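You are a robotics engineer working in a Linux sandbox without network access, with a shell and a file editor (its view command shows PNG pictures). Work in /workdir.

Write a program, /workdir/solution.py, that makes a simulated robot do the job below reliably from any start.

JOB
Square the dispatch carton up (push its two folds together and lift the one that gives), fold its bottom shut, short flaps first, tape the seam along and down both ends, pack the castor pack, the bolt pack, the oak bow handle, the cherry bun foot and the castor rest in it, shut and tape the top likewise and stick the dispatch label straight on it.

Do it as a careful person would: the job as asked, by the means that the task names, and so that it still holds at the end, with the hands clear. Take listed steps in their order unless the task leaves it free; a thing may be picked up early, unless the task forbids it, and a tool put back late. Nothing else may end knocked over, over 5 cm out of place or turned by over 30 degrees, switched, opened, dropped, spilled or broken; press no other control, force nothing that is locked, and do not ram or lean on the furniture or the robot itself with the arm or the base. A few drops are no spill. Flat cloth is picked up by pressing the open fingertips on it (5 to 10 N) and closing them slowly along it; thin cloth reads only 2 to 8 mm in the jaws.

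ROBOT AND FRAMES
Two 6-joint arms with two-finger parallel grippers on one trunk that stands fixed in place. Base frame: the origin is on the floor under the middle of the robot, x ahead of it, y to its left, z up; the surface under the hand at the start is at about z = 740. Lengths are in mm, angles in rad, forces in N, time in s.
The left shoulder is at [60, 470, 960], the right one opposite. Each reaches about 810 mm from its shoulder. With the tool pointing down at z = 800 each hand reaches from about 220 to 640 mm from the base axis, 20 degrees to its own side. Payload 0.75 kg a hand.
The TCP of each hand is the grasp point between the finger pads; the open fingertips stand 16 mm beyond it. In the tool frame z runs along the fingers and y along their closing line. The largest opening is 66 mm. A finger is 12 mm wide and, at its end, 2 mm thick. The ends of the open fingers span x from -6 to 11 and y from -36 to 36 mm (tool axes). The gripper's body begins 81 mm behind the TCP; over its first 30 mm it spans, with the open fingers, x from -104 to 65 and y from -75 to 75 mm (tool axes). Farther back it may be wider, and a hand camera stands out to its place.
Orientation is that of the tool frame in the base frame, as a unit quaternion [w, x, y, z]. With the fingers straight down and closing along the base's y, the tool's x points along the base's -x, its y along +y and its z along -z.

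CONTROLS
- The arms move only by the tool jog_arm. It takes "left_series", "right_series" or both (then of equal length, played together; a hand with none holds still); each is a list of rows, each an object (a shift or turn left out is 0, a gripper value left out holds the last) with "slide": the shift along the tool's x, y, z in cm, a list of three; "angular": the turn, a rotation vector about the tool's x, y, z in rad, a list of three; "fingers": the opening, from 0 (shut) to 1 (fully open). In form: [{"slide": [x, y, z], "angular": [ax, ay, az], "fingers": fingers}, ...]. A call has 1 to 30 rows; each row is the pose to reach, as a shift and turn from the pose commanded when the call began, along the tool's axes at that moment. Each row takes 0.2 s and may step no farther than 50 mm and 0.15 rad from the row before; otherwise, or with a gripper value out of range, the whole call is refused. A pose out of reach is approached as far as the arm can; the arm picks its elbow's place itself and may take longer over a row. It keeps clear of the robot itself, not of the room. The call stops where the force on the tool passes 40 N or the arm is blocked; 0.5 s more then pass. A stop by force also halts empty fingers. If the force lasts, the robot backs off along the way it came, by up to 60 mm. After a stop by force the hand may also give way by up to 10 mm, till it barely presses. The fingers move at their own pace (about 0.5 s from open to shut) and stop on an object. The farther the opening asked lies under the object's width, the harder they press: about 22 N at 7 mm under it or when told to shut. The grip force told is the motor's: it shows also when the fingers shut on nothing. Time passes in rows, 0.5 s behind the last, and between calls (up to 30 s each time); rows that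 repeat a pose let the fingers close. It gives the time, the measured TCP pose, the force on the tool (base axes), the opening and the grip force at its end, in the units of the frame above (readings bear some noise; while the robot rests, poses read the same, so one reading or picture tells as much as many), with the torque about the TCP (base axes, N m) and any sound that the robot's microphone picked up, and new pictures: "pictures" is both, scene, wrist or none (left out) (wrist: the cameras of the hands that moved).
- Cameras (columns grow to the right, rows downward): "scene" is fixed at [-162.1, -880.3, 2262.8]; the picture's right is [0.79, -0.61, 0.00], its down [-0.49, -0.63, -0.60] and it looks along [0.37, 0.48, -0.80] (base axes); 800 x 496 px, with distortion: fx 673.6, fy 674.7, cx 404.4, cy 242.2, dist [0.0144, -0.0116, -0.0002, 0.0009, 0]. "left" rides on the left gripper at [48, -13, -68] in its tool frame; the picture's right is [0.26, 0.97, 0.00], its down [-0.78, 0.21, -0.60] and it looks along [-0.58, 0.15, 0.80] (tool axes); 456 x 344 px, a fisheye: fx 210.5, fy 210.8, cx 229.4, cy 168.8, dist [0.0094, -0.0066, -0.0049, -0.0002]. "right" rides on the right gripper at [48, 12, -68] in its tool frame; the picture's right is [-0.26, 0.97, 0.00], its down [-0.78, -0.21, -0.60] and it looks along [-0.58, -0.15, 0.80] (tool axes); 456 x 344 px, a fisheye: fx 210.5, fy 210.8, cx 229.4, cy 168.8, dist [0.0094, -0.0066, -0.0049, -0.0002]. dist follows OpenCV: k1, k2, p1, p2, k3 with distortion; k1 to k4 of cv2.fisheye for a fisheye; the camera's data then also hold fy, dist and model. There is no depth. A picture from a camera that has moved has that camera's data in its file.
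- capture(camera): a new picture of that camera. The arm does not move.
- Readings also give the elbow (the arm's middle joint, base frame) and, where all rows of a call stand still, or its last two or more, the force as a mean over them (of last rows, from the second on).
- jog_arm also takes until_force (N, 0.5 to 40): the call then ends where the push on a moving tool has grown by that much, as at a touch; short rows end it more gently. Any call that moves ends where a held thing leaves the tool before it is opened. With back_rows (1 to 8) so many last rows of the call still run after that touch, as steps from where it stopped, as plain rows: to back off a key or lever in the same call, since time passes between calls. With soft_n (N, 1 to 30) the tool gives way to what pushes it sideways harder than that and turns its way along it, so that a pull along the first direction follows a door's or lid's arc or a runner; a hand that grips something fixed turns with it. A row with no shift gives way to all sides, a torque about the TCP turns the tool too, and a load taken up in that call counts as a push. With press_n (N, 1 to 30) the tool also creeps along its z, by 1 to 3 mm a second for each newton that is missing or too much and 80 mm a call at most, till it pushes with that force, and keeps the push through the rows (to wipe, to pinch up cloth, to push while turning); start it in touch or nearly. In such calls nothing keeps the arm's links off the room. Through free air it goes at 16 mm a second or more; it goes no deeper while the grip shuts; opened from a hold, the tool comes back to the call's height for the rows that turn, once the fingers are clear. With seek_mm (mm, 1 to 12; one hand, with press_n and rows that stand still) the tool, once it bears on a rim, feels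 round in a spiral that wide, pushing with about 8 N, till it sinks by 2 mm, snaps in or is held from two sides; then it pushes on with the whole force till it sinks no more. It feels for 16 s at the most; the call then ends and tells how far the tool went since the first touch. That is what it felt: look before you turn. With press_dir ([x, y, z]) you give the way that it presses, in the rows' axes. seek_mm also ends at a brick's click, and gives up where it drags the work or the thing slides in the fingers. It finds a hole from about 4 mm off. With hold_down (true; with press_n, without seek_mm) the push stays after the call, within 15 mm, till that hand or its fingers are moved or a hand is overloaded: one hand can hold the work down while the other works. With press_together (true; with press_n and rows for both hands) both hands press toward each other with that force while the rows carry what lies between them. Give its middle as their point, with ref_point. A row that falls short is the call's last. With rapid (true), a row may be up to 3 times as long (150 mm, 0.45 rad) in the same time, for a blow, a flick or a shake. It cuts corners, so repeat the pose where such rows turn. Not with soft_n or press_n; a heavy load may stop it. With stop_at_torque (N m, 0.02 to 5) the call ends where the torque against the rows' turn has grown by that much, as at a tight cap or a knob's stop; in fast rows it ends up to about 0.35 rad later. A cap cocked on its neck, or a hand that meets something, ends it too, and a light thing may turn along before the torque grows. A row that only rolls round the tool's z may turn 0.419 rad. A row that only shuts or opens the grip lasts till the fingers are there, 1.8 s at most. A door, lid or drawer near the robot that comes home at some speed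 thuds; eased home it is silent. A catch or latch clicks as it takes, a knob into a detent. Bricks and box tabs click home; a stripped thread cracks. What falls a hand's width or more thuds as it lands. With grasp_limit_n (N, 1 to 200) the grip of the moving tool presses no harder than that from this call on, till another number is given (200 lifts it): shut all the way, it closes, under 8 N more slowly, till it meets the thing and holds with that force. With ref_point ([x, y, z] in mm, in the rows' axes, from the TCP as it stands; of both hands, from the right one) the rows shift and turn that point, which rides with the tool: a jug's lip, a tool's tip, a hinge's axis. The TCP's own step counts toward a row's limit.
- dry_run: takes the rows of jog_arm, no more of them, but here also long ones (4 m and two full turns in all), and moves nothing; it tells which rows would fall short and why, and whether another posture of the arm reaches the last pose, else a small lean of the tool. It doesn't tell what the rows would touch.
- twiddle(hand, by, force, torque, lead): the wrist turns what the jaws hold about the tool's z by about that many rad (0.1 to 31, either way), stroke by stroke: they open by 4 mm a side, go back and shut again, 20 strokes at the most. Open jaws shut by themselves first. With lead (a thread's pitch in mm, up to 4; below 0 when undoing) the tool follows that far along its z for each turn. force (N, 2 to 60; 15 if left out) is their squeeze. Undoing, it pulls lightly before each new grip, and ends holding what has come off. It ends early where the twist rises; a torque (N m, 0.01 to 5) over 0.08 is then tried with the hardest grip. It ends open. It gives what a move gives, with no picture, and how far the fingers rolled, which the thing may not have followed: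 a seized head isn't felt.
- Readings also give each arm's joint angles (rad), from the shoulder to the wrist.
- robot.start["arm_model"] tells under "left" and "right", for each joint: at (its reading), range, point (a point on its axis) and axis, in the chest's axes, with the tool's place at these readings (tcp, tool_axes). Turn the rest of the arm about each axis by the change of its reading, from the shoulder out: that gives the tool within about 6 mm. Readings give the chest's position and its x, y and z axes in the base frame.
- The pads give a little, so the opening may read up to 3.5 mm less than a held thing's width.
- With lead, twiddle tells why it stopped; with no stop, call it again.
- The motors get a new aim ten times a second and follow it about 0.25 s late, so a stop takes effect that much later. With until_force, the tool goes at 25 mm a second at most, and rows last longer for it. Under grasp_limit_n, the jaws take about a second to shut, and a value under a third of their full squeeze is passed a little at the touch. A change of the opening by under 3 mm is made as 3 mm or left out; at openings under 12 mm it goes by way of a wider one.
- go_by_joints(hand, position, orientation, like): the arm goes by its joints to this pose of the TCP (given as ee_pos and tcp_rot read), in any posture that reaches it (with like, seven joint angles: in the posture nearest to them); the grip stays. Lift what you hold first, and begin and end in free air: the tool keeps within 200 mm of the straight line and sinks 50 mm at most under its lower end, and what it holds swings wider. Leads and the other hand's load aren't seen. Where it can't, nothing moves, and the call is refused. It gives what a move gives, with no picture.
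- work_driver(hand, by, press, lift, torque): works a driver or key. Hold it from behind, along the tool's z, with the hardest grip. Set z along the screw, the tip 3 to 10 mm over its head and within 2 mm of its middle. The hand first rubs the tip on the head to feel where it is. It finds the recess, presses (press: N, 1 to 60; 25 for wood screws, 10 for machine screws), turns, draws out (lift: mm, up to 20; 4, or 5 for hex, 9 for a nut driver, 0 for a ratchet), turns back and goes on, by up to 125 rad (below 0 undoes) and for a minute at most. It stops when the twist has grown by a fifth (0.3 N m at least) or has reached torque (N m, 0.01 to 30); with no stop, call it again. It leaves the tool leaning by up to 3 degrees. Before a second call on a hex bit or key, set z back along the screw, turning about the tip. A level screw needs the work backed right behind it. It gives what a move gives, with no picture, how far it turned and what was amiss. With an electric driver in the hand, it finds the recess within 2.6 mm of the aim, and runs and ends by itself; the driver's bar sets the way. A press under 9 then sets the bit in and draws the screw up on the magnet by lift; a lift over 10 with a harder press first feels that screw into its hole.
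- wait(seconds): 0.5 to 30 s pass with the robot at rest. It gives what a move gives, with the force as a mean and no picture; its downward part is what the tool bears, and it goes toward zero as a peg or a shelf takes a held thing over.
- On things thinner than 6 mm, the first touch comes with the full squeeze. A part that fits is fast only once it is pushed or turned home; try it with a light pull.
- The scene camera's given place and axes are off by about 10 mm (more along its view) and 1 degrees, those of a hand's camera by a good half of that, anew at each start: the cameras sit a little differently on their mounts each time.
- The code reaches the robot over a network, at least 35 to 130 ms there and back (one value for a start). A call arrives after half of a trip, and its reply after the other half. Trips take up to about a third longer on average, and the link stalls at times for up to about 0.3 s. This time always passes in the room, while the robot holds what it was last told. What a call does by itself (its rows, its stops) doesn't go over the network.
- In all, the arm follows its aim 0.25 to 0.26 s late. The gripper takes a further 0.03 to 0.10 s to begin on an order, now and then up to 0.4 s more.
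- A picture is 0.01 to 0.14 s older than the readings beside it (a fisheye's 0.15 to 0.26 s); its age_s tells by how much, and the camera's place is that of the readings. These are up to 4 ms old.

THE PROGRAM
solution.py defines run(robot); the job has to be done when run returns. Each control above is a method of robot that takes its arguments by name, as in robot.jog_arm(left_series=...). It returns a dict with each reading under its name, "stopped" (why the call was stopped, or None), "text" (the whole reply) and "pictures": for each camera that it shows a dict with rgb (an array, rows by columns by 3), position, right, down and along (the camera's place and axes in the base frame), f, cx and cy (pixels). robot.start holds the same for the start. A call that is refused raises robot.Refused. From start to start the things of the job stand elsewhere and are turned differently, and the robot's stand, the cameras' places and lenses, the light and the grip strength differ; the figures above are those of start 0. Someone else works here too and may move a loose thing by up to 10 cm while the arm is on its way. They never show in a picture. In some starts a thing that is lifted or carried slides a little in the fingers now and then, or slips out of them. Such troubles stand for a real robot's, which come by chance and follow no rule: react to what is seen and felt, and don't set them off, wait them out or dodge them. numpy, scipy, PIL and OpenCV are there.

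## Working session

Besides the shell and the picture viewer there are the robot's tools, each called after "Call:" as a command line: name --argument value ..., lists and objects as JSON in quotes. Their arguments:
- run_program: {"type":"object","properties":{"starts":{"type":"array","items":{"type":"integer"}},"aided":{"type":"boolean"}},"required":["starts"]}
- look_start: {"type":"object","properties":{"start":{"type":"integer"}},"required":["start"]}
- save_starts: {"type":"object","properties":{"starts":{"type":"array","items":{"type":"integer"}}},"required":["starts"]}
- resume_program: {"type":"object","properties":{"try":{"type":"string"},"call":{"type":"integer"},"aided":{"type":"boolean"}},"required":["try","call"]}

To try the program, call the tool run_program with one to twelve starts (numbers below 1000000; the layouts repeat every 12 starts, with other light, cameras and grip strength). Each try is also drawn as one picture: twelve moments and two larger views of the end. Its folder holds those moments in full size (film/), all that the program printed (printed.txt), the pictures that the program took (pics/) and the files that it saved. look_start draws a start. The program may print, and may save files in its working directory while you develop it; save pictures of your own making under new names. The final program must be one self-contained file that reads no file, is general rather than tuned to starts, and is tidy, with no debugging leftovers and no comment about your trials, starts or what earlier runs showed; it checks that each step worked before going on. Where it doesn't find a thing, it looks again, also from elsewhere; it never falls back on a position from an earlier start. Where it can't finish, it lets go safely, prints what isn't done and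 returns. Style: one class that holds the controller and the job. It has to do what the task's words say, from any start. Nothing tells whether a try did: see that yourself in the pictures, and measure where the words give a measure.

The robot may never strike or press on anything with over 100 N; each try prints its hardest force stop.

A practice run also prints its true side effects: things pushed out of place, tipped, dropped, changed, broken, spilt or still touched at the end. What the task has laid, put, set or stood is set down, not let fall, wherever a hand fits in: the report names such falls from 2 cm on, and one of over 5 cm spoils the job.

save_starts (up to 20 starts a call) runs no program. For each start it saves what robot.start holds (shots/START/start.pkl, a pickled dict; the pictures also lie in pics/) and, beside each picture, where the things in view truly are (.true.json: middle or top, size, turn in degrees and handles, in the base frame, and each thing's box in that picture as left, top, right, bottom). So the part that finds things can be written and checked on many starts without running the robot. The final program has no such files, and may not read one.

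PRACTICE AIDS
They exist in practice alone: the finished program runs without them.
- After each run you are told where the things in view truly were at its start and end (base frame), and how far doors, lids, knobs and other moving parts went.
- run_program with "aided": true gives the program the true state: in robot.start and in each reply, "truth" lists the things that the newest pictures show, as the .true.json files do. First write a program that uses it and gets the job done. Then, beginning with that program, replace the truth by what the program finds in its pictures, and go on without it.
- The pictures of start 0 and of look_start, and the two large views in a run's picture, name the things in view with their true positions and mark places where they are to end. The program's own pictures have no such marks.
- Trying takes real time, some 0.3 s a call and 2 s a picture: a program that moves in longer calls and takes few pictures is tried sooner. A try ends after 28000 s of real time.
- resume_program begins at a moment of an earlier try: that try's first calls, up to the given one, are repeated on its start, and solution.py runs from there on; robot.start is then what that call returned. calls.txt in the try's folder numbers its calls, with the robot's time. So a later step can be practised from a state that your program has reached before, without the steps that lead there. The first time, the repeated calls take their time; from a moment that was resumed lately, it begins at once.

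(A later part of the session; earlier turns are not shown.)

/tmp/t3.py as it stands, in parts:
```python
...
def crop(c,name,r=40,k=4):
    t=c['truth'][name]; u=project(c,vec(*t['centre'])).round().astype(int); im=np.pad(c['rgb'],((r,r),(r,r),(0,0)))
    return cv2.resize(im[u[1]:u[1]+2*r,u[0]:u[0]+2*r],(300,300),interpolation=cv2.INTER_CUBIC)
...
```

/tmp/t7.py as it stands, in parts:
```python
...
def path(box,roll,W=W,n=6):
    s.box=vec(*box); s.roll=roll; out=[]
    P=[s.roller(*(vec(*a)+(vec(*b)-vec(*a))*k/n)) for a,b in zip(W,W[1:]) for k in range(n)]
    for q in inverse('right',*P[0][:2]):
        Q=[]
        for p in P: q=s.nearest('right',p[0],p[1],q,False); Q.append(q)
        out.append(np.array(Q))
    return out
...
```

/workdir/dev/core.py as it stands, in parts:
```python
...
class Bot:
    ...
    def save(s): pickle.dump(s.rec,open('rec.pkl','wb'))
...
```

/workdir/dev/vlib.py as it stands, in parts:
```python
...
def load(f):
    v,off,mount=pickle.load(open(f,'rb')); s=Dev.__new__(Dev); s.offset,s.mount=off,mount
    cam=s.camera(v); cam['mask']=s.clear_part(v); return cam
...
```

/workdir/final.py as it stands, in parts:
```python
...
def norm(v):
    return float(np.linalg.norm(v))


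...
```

```bash
cd /workdir; ls dev
```

```text
L
core.py
cuts.py
e.py
e0.py
e1.py
e_dry.py
e_full.py
e_gun.py
e_run.py
e_tape.py
e_x.py
ed.py
end.py
film.py
final.py
fit1.py
fit2.py
fitk.py
guns.pkl
last.py
lat.py
lay.py
lg
lib.py
mall
mk.sh
mock.py
mont.py
moves.py
p0.py
p1.py
p2.py
p3.py
p4.py
p5.py
p6.py
p7.py
p8.py
rec.py
resume.txt
scan.py
sum
tgun.py
tl
tsurvey.py
vlib.py
zdev.py
```

```bash
cd /workdir; cat > dev/proof.py <<'EOF'
import sys, glob, os, re
from PIL import Image, ImageDraw
def calls(d):
    return [l.split()[3] for l in open(d+'/calls.txt')]
def pic(d, n):
    f = glob.glob(f'{d}/pics/{n:03d}_*.png')
    return Image.open(f[0]).convert('RGB') if f else Image.new('RGB', (456, 344))
def frames(d):
    c = calls(d)
    s = ''.join({'capture': 'c', 'jog_arm': 'j', 'wait': 'w'}.get(k, 'o') for k in c)
    waits = [i for i, k in enumerate(s) if k == 'w']
    bare = [m for m in re.finditer(r'cc[jo]{1,3}cc[jo]{1,3}c[jo]', s) if m.start() > waits[2]]
    out = []
    first = [m for m in bare if m.start() < waits[-2]][0]
    last = [m for m in bare if m.start() > waits[-1]][0]
    caps = lambda m: [m.start() + i + 1 for i, k in enumerate(m.group()) if k == 'c']
    pre = [i + 1 for i, k in enumerate(s[:waits[-2]]) if k == 'c']
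    end = [i + 1 for i, k in enumerate(s) if k == 'c']
    return caps(first)[2:4] + [pre[-1]] + caps(last)[2:4] + [end[-1]]
if __name__ == '__main__':
    ds = sys.argv[2:]
    W, H = 304, 229
    M = Image.new('RGB', (6 * W, len(ds) * H))
    for r, d in enumerate(ds):
        for k, n in enumerate(frames(d)):
            im = pic(d, n).crop((38, 0, 418, 286)).resize((W, H), Image.LANCZOS)
            ImageDraw.Draw(im).text((3, 3), f'{d[-7:]} #{n}', fill=(255, 255, 0))
            M.paste(im, (k * W, r * H))
    M.save(sys.argv[1])
EOF
python3 dev/proof.py /tmp/pa.png runs/103_start7[2-5]; python3 dev/proof.py /tmp/pb.png runs/103_start7[6-9]; python3 dev/proof.py /tmp/pc.png runs/103_start8?
```

```text
(no output)
```

View /tmp/pa.png

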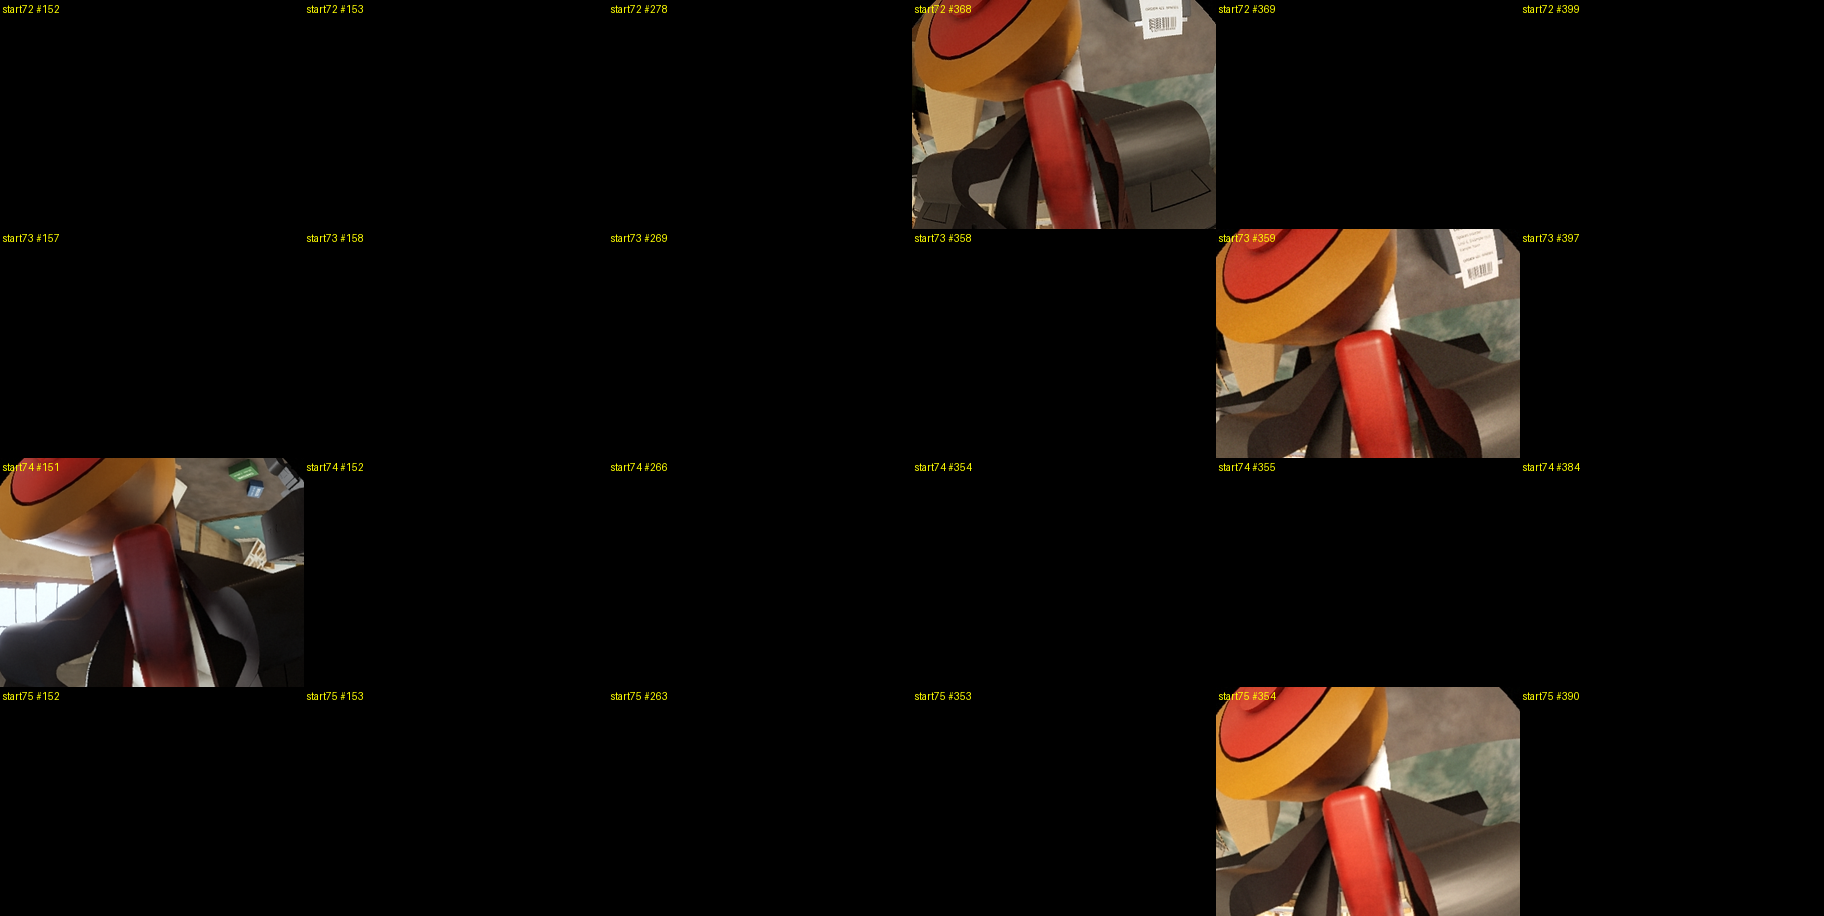

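```bash
cd /workdir; ls runs/103_start72/pics/*.png | wc -l; grep -c capture runs/103_start72/calls.txt; python3 - <<'EOF'
import re
s=open('dev/proof.py').read()
s=s.replace("""    f = glob.glob(f'{d}/pics/{n:03d}_*.png')
    return Image.open(f[0]).convert('RGB') if f else Image.new('RGB', (456, 344))""","""    f = [p for p in sorted(glob.glob(f'{d}/pics/*.png')) if not os.path.basename(p).startswith('000')]
    k = sum(c == 'capture' for c in calls(d)[:n])
    return Image.open(f[k - 1]).convert('RGB')""")
open('dev/proof.py','w').write(s)
EOF
python3 dev/proof.py /tmp/pa.png runs/103_start7[2-5]; python3 dev/proof.py /tmp/pb.png runs/103_start7[6-9]; python3 dev/proof.py /tmp/pc.png runs/103_start8?
```

```text
101
98
```

View /tmp/pa.png

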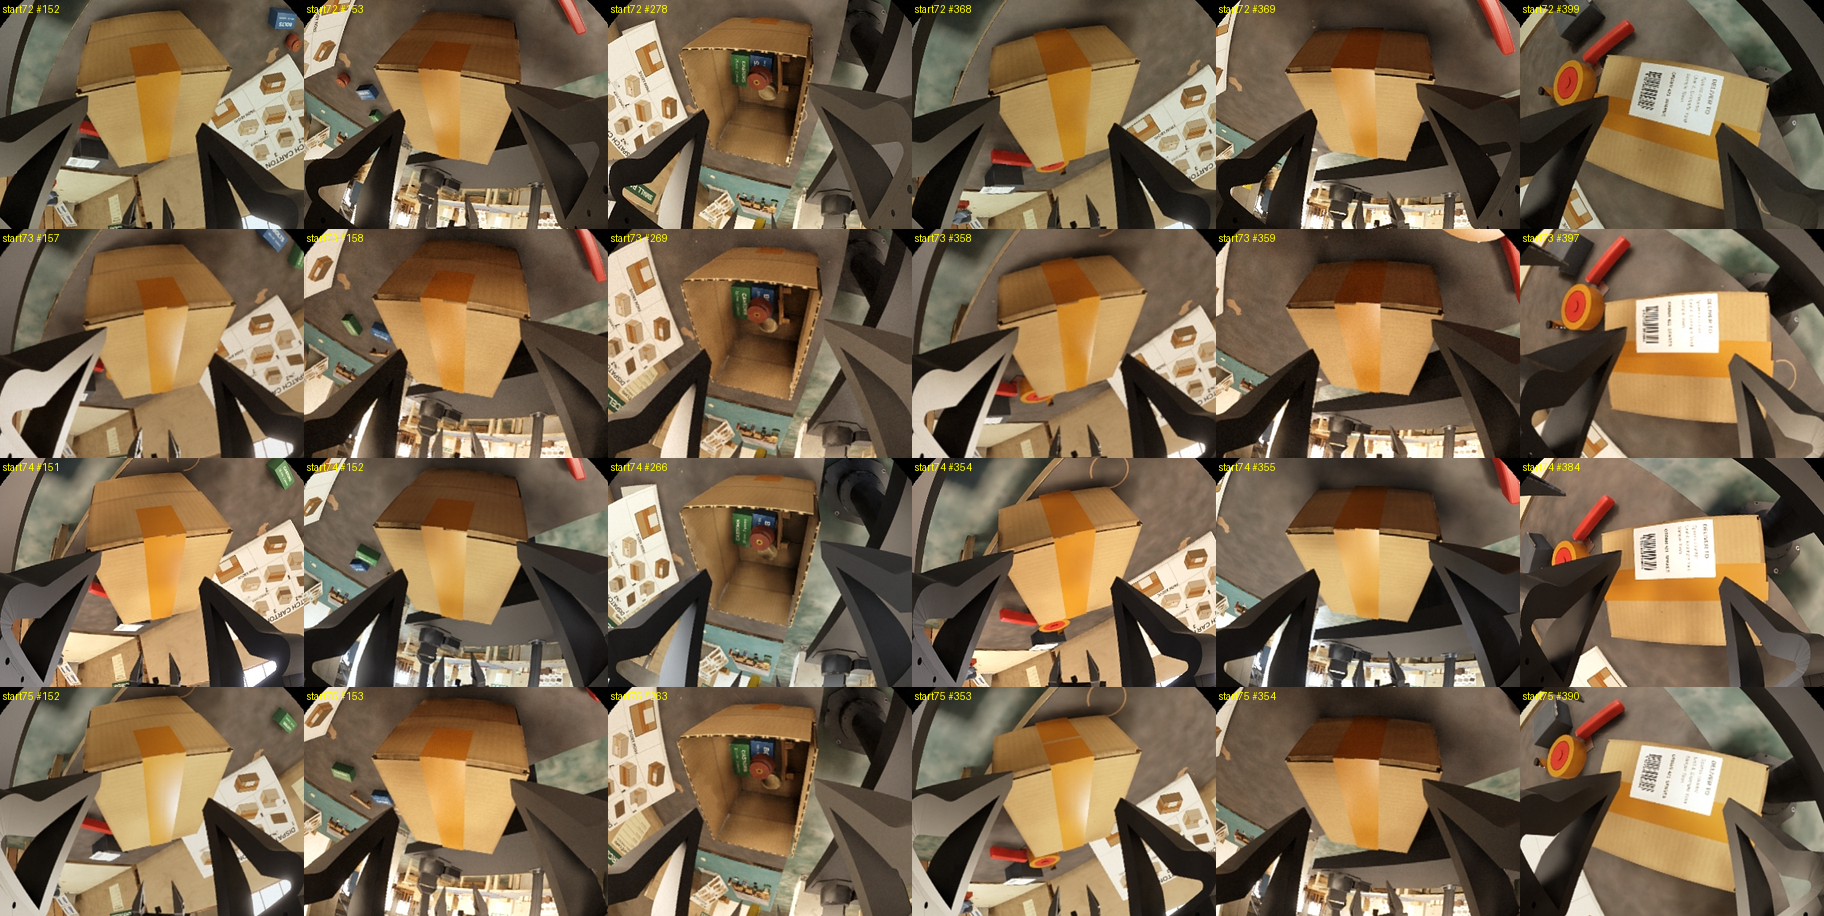

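View /tmp/pb.png

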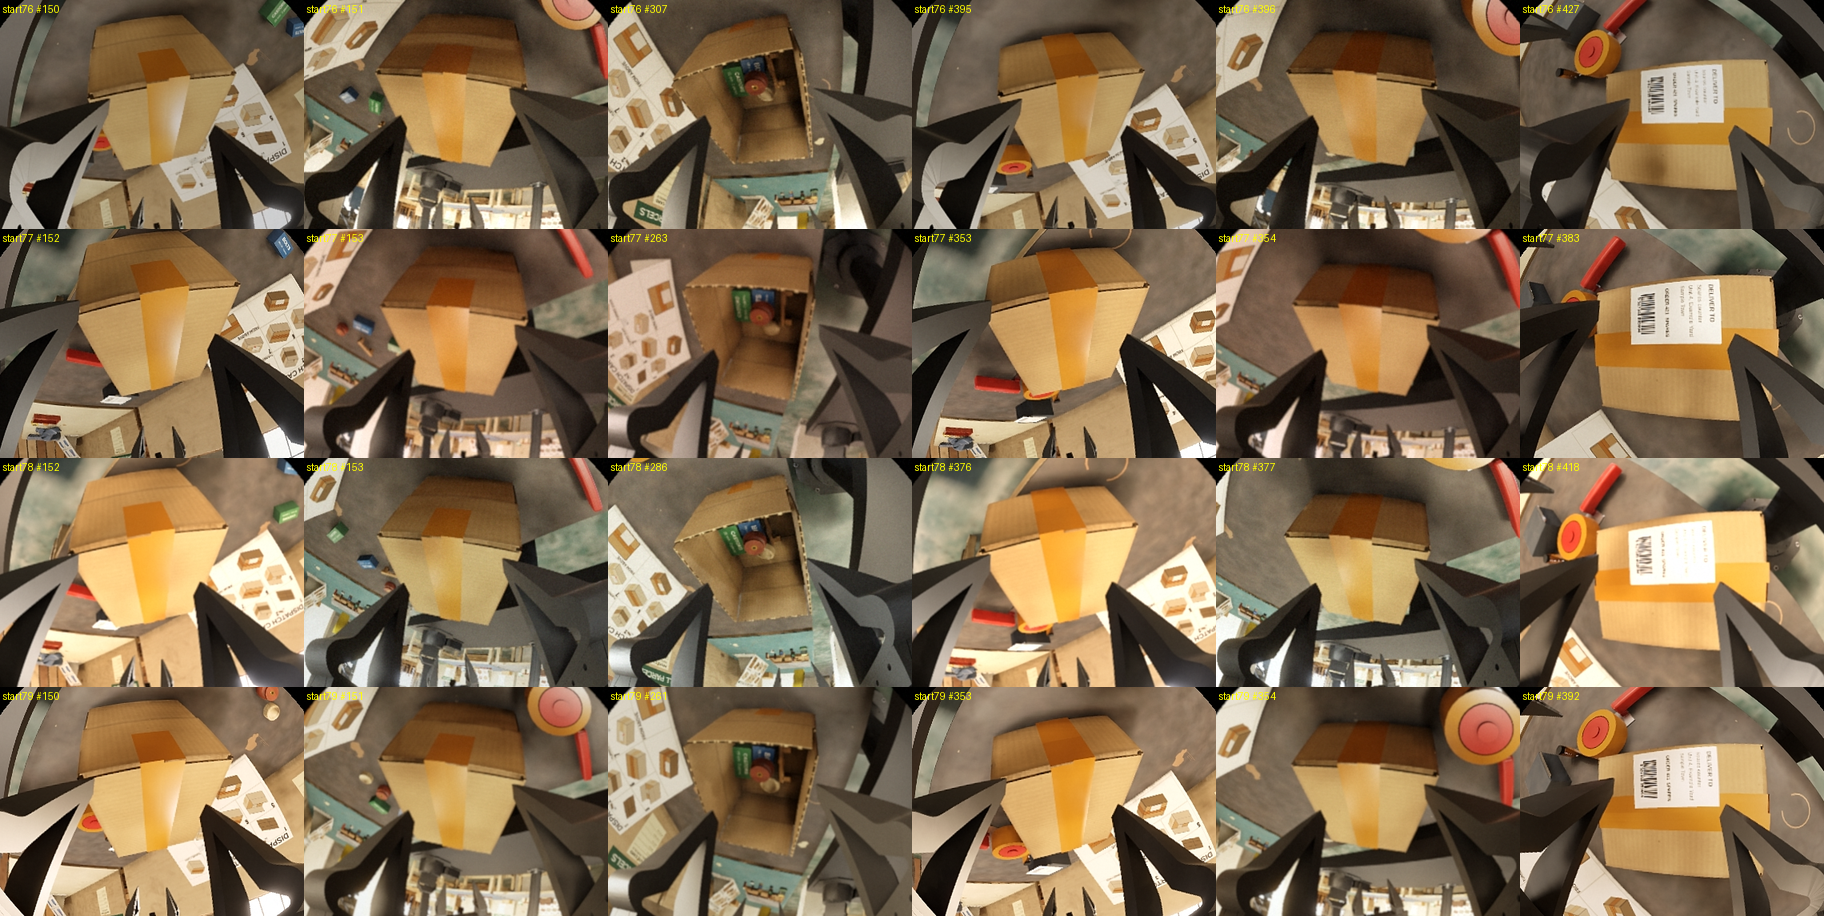

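View /tmp/pc.png

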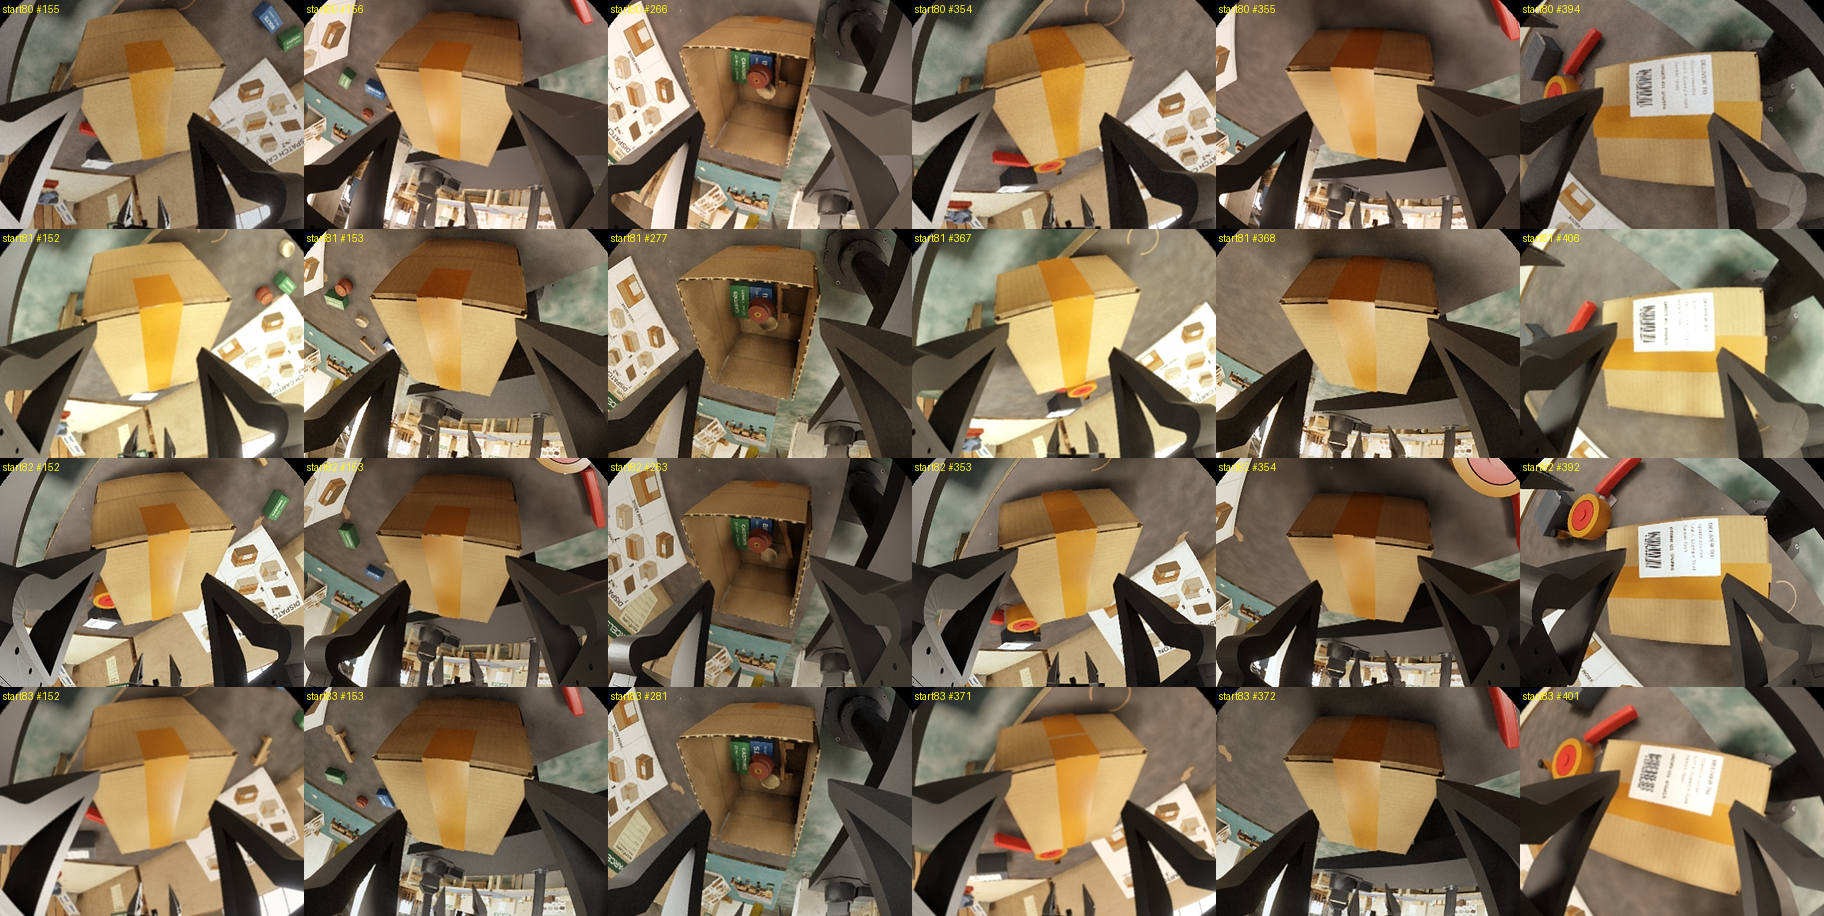

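```bash
cd /workdir; python3 - <<'EOF'
import sys
sys.path.insert(0,'dev')
from proof import *
for d in sorted(glob.glob('runs/103_start*')):
    c=calls(d)
    s=''.join({'capture':'c','jog_arm':'j','wait':'w'}.get(k,'O') for k in c)
    print(d[-2:], 'joint moves at', [i+1 for i,k in enumerate(s) if k=='O'])
EOF
sed -n 1,200p dev/zdev.py
```

```text
72 joint moves at [1, 2]
73 joint moves at [1, 2]
74 joint moves at [1, 2]
75 joint moves at [1, 2, 378, 379]
76 joint moves at [1, 2, 207, 208, 265, 266, 281, 282]
77 joint moves at [1, 2]
78 joint moves at [1, 2, 260, 261]
79 joint moves at [1, 2]
80 joint moves at [1, 2]
81 joint moves at [1, 2]
82 joint moves at [1, 2]
83 joint moves at [1, 2]

import pickle, os, sys, traceback, time
np.set_printoptions(precision=1, suppress=True, linewidth=200)
GUNS={k:(t['centre'][0]-38,t['centre'][1]-18,t['yaw']) for k,t in pickle.load(open('/workdir/dev/guns.pkl','rb')).items()}
class Dev(CartonJob):
    mock=property(lambda s:type(s.robot).__name__=='Mock')
    def T(s): return {k:t for k,t in s.truth.items() if t['t']==s.now['t']}
    def ang(s):
        T=s.T(); return next((T[k]['now'] if k!='back wall' else 180-T[k]['now'] for k in('left wall','right wall','back wall') if k in T),-1)
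    def __init__(s,robot):
        s.n=0; s.f=open('log.txt','w'); s.rec=[]; s.quiet=False; s.vn=0; s.robot=robot; s.now=dict(robot.start); s.truth={}
        if s.now['t']>0:
            sn=[pickle.load(open(f,'rb')) for f in open('/workdir/dev/resume.txt').read().split()[-6:][::-1]]
            d=lambda x:abs(x[0]['t']-s.now['t'])+sum(norm(vec(*x[0][h+'_ee_pos'])-s.now[h+'_ee_pos']) for h in HANDS)
            sn=min(sn,key=d); s.contact={h:np.zeros(3) for h in HANDS}; s.rack=0.; s.spots={}; s.heard=[]; s.flaws=[]; s.packed=0; s.__dict__.update({k:v for k,v in sn[1].items() if k not in('rim','bulk')}); s.gun_grip=s.gun_grip if s.gun_grip is None else np.r_[s.gun_grip,0][:5]; s.P('resumed',s.n,round(d(sn),1))
        else: super().__init__(robot)
        s.upd(robot.start)
    def upd(s,r):
        for t in r.get('truth') or []:
            k=t['name'].replace('dispatch ','').replace('carton ',''); o=s.truth.get(k)
            if o and 'now' not in t and k!='inside' and s.now['t']-o['t']<9 and norm(vec(*t['centre'])-o['centre'])>12 and min(norm(s.pose(h)[0]-c) for h in HANDS for c in (t['centre'],o['centre']))>(260 if k=='carton' else 110) and not(k in[i.name for i in ITEMS] and norm(vec(*t['centre'][:2])-s.box[:2])<150): s.P('  MOVED',s.n,k,o['centre'],t['centre'])
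            s.truth[k]=dict(t,t=s.now['t'])
    def joints(s,h): return s.plan[h] if s.mock and h in s.plan else super().joints(h)
    def fit_box(s,*a,**k):
        if s.mock: s.former=None; return True
        return super().fit_box(*a,**k)
    def bare_spots(s):
        r=super().bare_spots(); return 0 if s.mock else r
    def measure_gun(s,*a,**k):
        if not s.mock: return super().measure_gun(*a,**k)
        p,R=s.pose('right'); return s.on_box(p+R@s.gun[0])
    def measure_label(s): return (0,0) if s.mock else super().measure_label()
    def label_skew(s):
        try: return super().label_skew()
        except Trouble:
            if s.mock: return 0
            raise
    def let_go(s):
        s.P('Traceback',*[f'{f.name}:{f.lineno}' for f in traceback.extract_tb(sys.exc_info()[2])],repr(sys.exc_info()[1])); super().let_go()
    def pick(s,item):
        s.item=item.grip; super().pick(item)
    def fit_item(s,cams,item,x,*a):
        if not s.mock:
            r=super().fit_item(cams,item,x,*a); t=s.T().get(item.name)
            if t and r[1]>.55 and len(cams)==1: s.P('   item',s.n,item.name[:8],r[0],'q%.2f'%r[1],'err',r[0][:2]-t['centre'][:2],'%.1f'%wrap(r[0][2]-t['yaw'],180))
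            return r
        t=s.truth[item.name]; return s.__dict__.get('pulled',{}).get(item.name,vec(*t['centre'][:2],t['yaw'])),1
    def locate(s,cams,model,x,*a):
        if not s.mock: return super().locate(cams,model,x,*a)
        if model is gun_solids: return vec(*GUNS.get(s.layout,(450,-360,0))),1
        if model is flat_solids: return x,1
        t=s.truth['label']; return vec(*t['centre'][:2],t['yaw']+90),1
    layout=property(lambda s:s.robot.layout)
    def calibrate(s):
        if not s.mock:
            f=super().calibrate(); s.P('cal',f,*[np.degrees(x) for x in s.offset.values()]); return f
        b=s.truth['front bottom flap']; a=wrap(heading(b['axis'])-90,180); return vec(*(vec(*b['centre'])+Rz(a)@X*94)[:2],a)
    @property
    def tb(s):
        try: s._tb=s.truebox()
        except Exception: pass
        return s.__dict__.get('_tb',s.box)
    def pull_closer(s,item,spot,far):
        r=super().pull_closer(item,spot,far); s.__dict__.setdefault('pulled',{})[item.name]=r; return r
    def width(s,h): return max(super().width(h),22 if h=='right' else s.__dict__.get('item',0)) if s.mock else super().width(h)
    def truebox(s):
        if s.mock: return s.box
        T=s.T(); c=vec(*T['carton']['centre'][:2]); a=Rz(T['carton']['yaw'])@X; hd=s.box[2]+wrap(heading(a)-s.box[2],180); n=(Rz(hd)@Y)[:2]
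        w=[vec(*T[k]['centre'][:2]) for k in('left wall','right wall','back wall') if k in T]
        n=n*np.sign((w[0]-c)@n); m=c+87*n
        if 'back wall' in T: m=(c+T['back wall']['centre'][:2])/2
        return vec(*(m+s.gauge),hd)
    gauge=vec(0,0)
    def snap(s):
        if s.mock: return
        d={k:v for k,v in s.__dict__.items() if k not in('robot','f','rec','now') and not callable(v)}
        os.makedirs('snaps',exist_ok=True); pickle.dump(({k:v for k,v in s.now.items() if k!='pictures'},d),open('snaps/%d.pkl'%s.n,'wb'))
    def P(s,*a): print(*a,file=s.f,flush=True)
    def call(s,name,**a):
        r=super().call(name,**a); s.n+=1; s.upd(r); s.rec.append({k:v for k,v in r.items() if k!='pictures'})
        extra=[l for l in r['text'].split('\n') if l and not l.startswith(('left_','right_','t:','chest')) and 'joints allow' not in l and 'stops so far' not in l]
        if extra and name!='capture': s.P('  >>',s.n,' | '.join(extra)[:150])
        return r
    def as_view(s,h,pic):
        v=super().as_view(h,pic); v['truth']={k:t for k,t in s.truth.items() if t['t']==s.now['t']}; v['n']=s.n
        os.makedirs('views',exist_ok=True); pickle.dump((v,s.offset,s.mount),open('views/%03d_%s.pkl'%(s.n,h[0]),'wb'))
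        return v
    def tr(s):
        T={k:t for k,t in s.truth.items() if t['t']==s.now['t']}; o=''
        if 'carton' in T: c=T['carton']; o+=f"C{c['centre']} y{c['yaw']} t{c['tilt']} "
        o+='a=%.1f '%s.ang()
        for k,t in sorted(T.items()):
            if 'now' in t and 'wall' not in k and abs(t['now'])>2: o+=''.join(w[0]+(w[1] if w in('back','bottom') else '') for w in k.split()[:2])+f"={t['now']:.0f} "
        return o.replace('.0','')
    def show(s,tag='',hs=()):
        o=f'[{s.n}] {tag} t={s.now["t"]:.1f} '+s.tr()
        for h in hs:
            h={'l':'left','r':'right'}[h[0]]
            p,R=s.pose(h); c,C=s.goal[h][:2]
            o+=f'\n    {h[0]} p={p} e={p-c} re={np.degrees(rotvec(R@C.T))} F={s.force(h)} g={s.width(h)}'
        s.P(o); s.snap()
    def play(s,*a,**k):
        super().play(*a,**k); ok=True
        if s.mock: s.P('  mock',s.n,*[f'{h[0]}:{np.degrees(s.plan[h]).round().astype(int).tolist()} m{np.degrees(joint_margin(s.plan[h])):.0f}' for h in a[0]])
        if ok: s.rec[-1]['cmd']=dict(s.sent)
        s.snap()
        return ok
def logged(name):
    f=getattr(Dev,name)
    def g(s,*a,**k):
        r=f(s,*a,**k); s.show(name); return r
    setattr(Dev,name,g)
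for name in 'square_up tumble shift fold_short_flaps fold_long_flaps seal pack label'.split(): logged(name)
def run(robot):
    s=Dev(robot); t=time.time()
    try: exp(s)
    except Exception: s.P('Traceback',*[f'{f.name}:{f.lineno}' for f in traceback.extract_tb(sys.exc_info()[2])],repr(sys.exc_info()[1]))
    s.P('real %.0f s, sim %.0f s'%(time.time()-t,s.now['t'])); pickle.dump(s.rec,open('rec.pkl','wb'))
```

```bash
cd /workdir; cat dev/rec.py; cat dev/moves.py; python3 - <<'EOF'
import pickle
r=pickle.load(open('runs/097_start64/rec.pkl','rb'))
print(type(r),len(r)); print(r[100] if isinstance(r,list) else list(r)[:5])
EOF
```

```text
"""rec.py RUN from to : readings per call"""
import sys,pickle,numpy as np
np.set_printoptions(precision=0,suppress=True)
r=pickle.load(open(sys.argv[1]+'/rec.pkl','rb')); a,b=int(sys.argv[2]),int(sys.argv[3])
for i,x in list(enumerate(r))[a:b]:
    o=f"{i} t={x.get('t')} "
    for h in('left','right'):
        if h+'_ee_pos' in x:
            o+=f"{h[0]} {np.array(x[h+'_ee_pos'])} F{np.array(x[h+'_force'])} "
            if 'cmd' in x: o+=f"e{np.array(x[h+'_ee_pos'])-x['cmd'][h][0]} "
    for t in x.get('truth') or []:
        if t['name']=='dispatch carton': o+=f"C{t['centre']} {t['yaw']} {t['tilt']} "
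        if t['name'].endswith('left wall'): o+=f"a={t['now']} {t['centre']}"
    print(o)
"""moves.py RUN.. : jumps of loose things between sightings"""
import sys,pickle,numpy as np
for run in sys.argv[1:]:
    r=pickle.load(open(run+'/rec.pkl','rb')); last={}
    for i,x in enumerate(r):
        for t in x.get('truth') or []:
            n=t['name']
            if 'carton' in n: continue
            c=np.array(t['centre'])
            if n in last and np.linalg.norm(c-last[n][1])>8 and max(c[2],last[n][1][2])<(820 if 'label' in n else 775) and not(abs(c[0]-400)<90 and abs(c[1])<120):
                d=min(np.linalg.norm(np.array(y[h+'_ee_pos'])-last[n][1]) for y in r[last[n][0]:i+1] for h in('left','right') if h+'_ee_pos' in y)
                print(run[-8:],n,last[n][0]+1,'-',i+1,last[n][1],c,'hand %.0f'%d)
            last[n]=i,c
<class 'list'> 386
{'stopped': None, 'text': 'taken', 'taken': '', 'truth': [{'name': 'dispatch carton', 'centre': [361.0, -148.0, 876.0], 'size': [240.0, 101.0, 4.0], 'yaw': -44.0, 'tilt': 90, 'foot_top_z': [826.0, 927.0]}, {'name': 'castor pack', 'centre': [517.0, 269.0, 757.0], 'size': [85.0, 45.0, 34.0], 'yaw': 110.0, 'tilt': 0, 'foot_top_z': [740.0, 774.0]}, {'name': 'dispatch carton inside', 'top': [421.0, -86.0, 921.0], 'size': [228.0, 158.0], 'yaw': -44.0}, {'name': 'bolt pack', 'centre': [626.0, 336.0, 755.0], 'size': [75.0, 48.0, 30.0], 'yaw': -111.0, 'tilt': 0, 'foot_top_z': [740.0, 770.0]}, {'name': 'oak bow handle', 'centre': [408.0, 376.0, 755.0], 'size': [110.0, 16.0, 30.0], 'yaw': 41.0, 'tilt': 0, 'foot_top_z': [740.0, 770.0]}, {'name': 'cherry bun foot', 'centre': [357.0, 230.0, 759.0], 'size': [54.0, 54.0, 38.0], 'yaw': 155.0, 'tilt': 0, 'foot_top_z': [740.0, 778.0]}, {'name': 'castor rest', 'centre': [265.0, 303.0, 749.0],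 'size': [50.0, 50.0, 19.0], 'yaw': -136.0, 'tilt': 0, 'foot_top_z': [740.0, 759.0]}, {'name': 'dispatch label', 'centre': [411.0, -520.0, 815.0], 'size': [76.0, 114.0, 0.0], 'yaw': -85.0, 'tilt': 0, 'foot_top_z': [814.0, 816.0]}, {'name': 'dispatch carton back bottom flap', 'centre': [454.0, -45.0, 953.0], 'handles': [[462.0, -92.0, 974.0]], 'moves': 'turns', 'axis': [0.71, -0.7, 0.0], 'pivot': [478.0, -20.0, 927.0], 'now': 53.3, 'shut_open': [90.0, 0.0]}, {'name': 'dispatch carton left bottom flap', 'centre': [364.0, -28.0, 924.0], 'handles': [[408.0, -31.0, 925.0]], 'moves': 'turns', 'axis': [0.68, 0.74, 0.0], 'pivot': [333.0, 1.0, 923.0], 'now': 88.9, 'shut_open': [90.0, 0.0]}, {'name': 'dispatch carton right bottom flap', 'centre': [475.0, -140.0, 924.0], 'handles': [[431.0, -137.0, 925.0]], 'moves': 'turns', 'axis': [-0.68, -0.74, 0.0], 'pivot': [506.0, -169.0, 923.0], 'now': 88.8, 'shut_open': [90.0, 0.0]}, {'name': 'dispatch carton front bottom flap', 'centre': [384.0, -124.0, 954.0], 'handles': [[375.0, -77.0, 976.0]], 'moves': 'turns', 'axis': [-0.71, 0.7, 0.0], 'pivot': [361.0, -148.0, 927.0], 'now': 51.1, 'shut_open': [90.0, 0.0]}, {'name': 'dispatch carton left wall', 'centre': [333.0, 1.0, 876.0], 'moves': 'turns', 'axis': [0.0, 0.0, 1.0], 'pivot': [391.0, 63.0, 876.0], 'now': 91.9, 'shut_open': [90.0, 0.0]}, {'name': 'red tape gun', 'centre': [422.0, -350.0, 769.0], 'size': [307.0, 125.0, 58.0], 'yaw': -2.0, 'tilt': 0, 'foot_top_z': [740.0, 798.0], 'handles': [[328.0, -364.0, 769.0]]}, {'name': 'dispatch carton back wall', 'centre': [478.0, -20.0, 876.0], 'moves': 'turns', 'axis': [0.0, 0.0, 1.0], 'pivot': [562.0, -105.0, 876.0], 'now': 88.1, 'shut_open': [90.0, 0.0]}, {'name': 'dispatch carton right top flap', 'centre': [506.0, -169.0, 787.0], 'handles':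 [[506.0, -169.0, 752.0]], 'moves': 'turns', 'axis': [0.68, 0.74, 0.0], 'pivot': [506.0, -169.0, 830.0], 'now': -0.0, 'shut_open': [90.0, 0.0]}]}
```

```bash
cd /workdir; cat > dev/leaf.py <<'EOF'
"""leaf.py RUN.. : moves of the things that are not part of the job"""
import sys,pickle,numpy as np,os
for run in sys.argv[1:]:
    if not os.path.exists(run+'/rec.pkl'): continue
    r=pickle.load(open(run+'/rec.pkl','rb')); last={}
    for i,x in enumerate(r):
        for t in x.get('truth') or []:
            n=t['name']
            if any(k in n for k in('carton','pack','handle','foot','rest','gun')) or n=='dispatch label' or 'centre' not in t: continue
            c=np.array(t['centre'])
            if n in last and np.linalg.norm(c-last[n][1])>1.5: print(run[-11:],n,last[n][0]+1,'-',i+1,last[n][1],c,t['yaw'])
            last[n]=i,c
EOF
python3 dev/leaf.py runs/09[27]_* runs/09[3-6]_* runs/09[89]_* runs/10[0-2]*; grep -n '^\[' runs/097_start64/log.txt | cut -c1-80
```

```text
092_start52 leaflet 14 - 371 [ 718. -101.  873.] [ 734. -102.  873.] -90.0
097_start61 label feeder 372 - 373 [ 444. -527.  777.] [ 446. -526.  777.] -76.0
097_start64 leaflet 14 - 360 [ 718. -101.  873.] [ 735. -101.  873.] -90.0
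6:[34] lift t=50.6 C[410, 41, 742] y-97 t0 a=15.5 
8:[35] 40 t=52.5 C[407, 39, 742] y-98 t0 a=42.4 
10:[39] hook55 t=61.0 C[408, 39, 742] y-98 t0 a=56.8 
11:[42] 90 t=65.7 C[394, -72, 743] y-98 t1 a=92.8 
12:[44] 133 t=71.0 C[390, -72, 742] y-98 t0 a=134.5 
14:[49] square_up t=92.8 C[385, -76, 742] y-98 t0 a=93.5 
17:[60] tumble t=120.5 C[310, -5, 876] y-87 t90 a=86.1 
18:[63] 140 depth -43 t=139.2 C[306, -8, 876] y-87 t90 a=87.6 lbo=148 rbo=147 
20:[67] fold_short_flaps t=145.6 C[306, -8, 876] y-87 t90 a=87.7 lbo=92 rbo=93 
22:[78] shift t=169.8 C[367, -141, 876] y-44 t90 a=92 lbo=89 rbo=88 
23:[87] flat 4 t=182.8 C[360, -148, 876] y-45 t90 a=91.5 babo=90 fbo=3 lbo=90 rb
24:[94] flat 1 t=192.9 C[355, -153, 876] y-44 t90 a=91.5 babo=90 fbo=90 ft=8 lbo
27:[99] fold_long_flaps t=202.7 C[361, -148, 876] y-44 t90 a=91.9 babo=53 fbo=51
76:[155] seal t=297.6 C[361, -149, 876] y-44 t90 a=91.9 babo=90 fbo=90 lbo=90 rb
78:[164] shift t=316.7 C[313, -8, 876] y-91 t90 a=91.9 babo=90 fbo=90 lbo=90 rbo
80:[174] tumble t=338.6 C[394, -7, 915] y-89 t180 a=91.9 babo=90 fbo=90 lbo=90 r
83:[184] tumble t=362.7 C[485, -4, 792] y-88 t90 a=91.9 lbo=90 
110:[258] pack t=514.2 C[490, -5, 792] y-87 t90 a=91.9 lbo=90 
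111:[261] 140 depth -42 t=531.5 C[490, -5, 792] y-87 t90 a=91.9 babo=90 fbo=90 l
113:[265] fold_short_flaps t=538.2 C[489, -5, 792] y-88 t90 a=91.9 lbo=90 lt=88 
115:[274] shift t=558.3 C[489, -15, 792] y-44 t90 a=91.9 lbo=90 lt=88 rt=88 
116:[283] flat 3 t=572.5 C[485, -19, 792] y-44 t90 a=91.9 fbo=90 ft=90 lbo=90 lt
117:[290] flat 1 t=582.6 C[485, -19, 792] y-44 t90 a=91.9 babo=90 bat=90 fbo=90 
120:[295] fold_long_flaps t=592.2 C[485, -19, 792] y-44 t90 a=91.9 bat=51 ft=53 
171:[351] seal t=687.0 C[486, -20, 792] y-44 t90 a=91.8 bat=90 ft=90 lt=90 rt=90
184:[386] label t=759.6 C[486, -21, 792] y-44 t90 a=91.8 bat=90 ft=90 lt=90 rt=9
```

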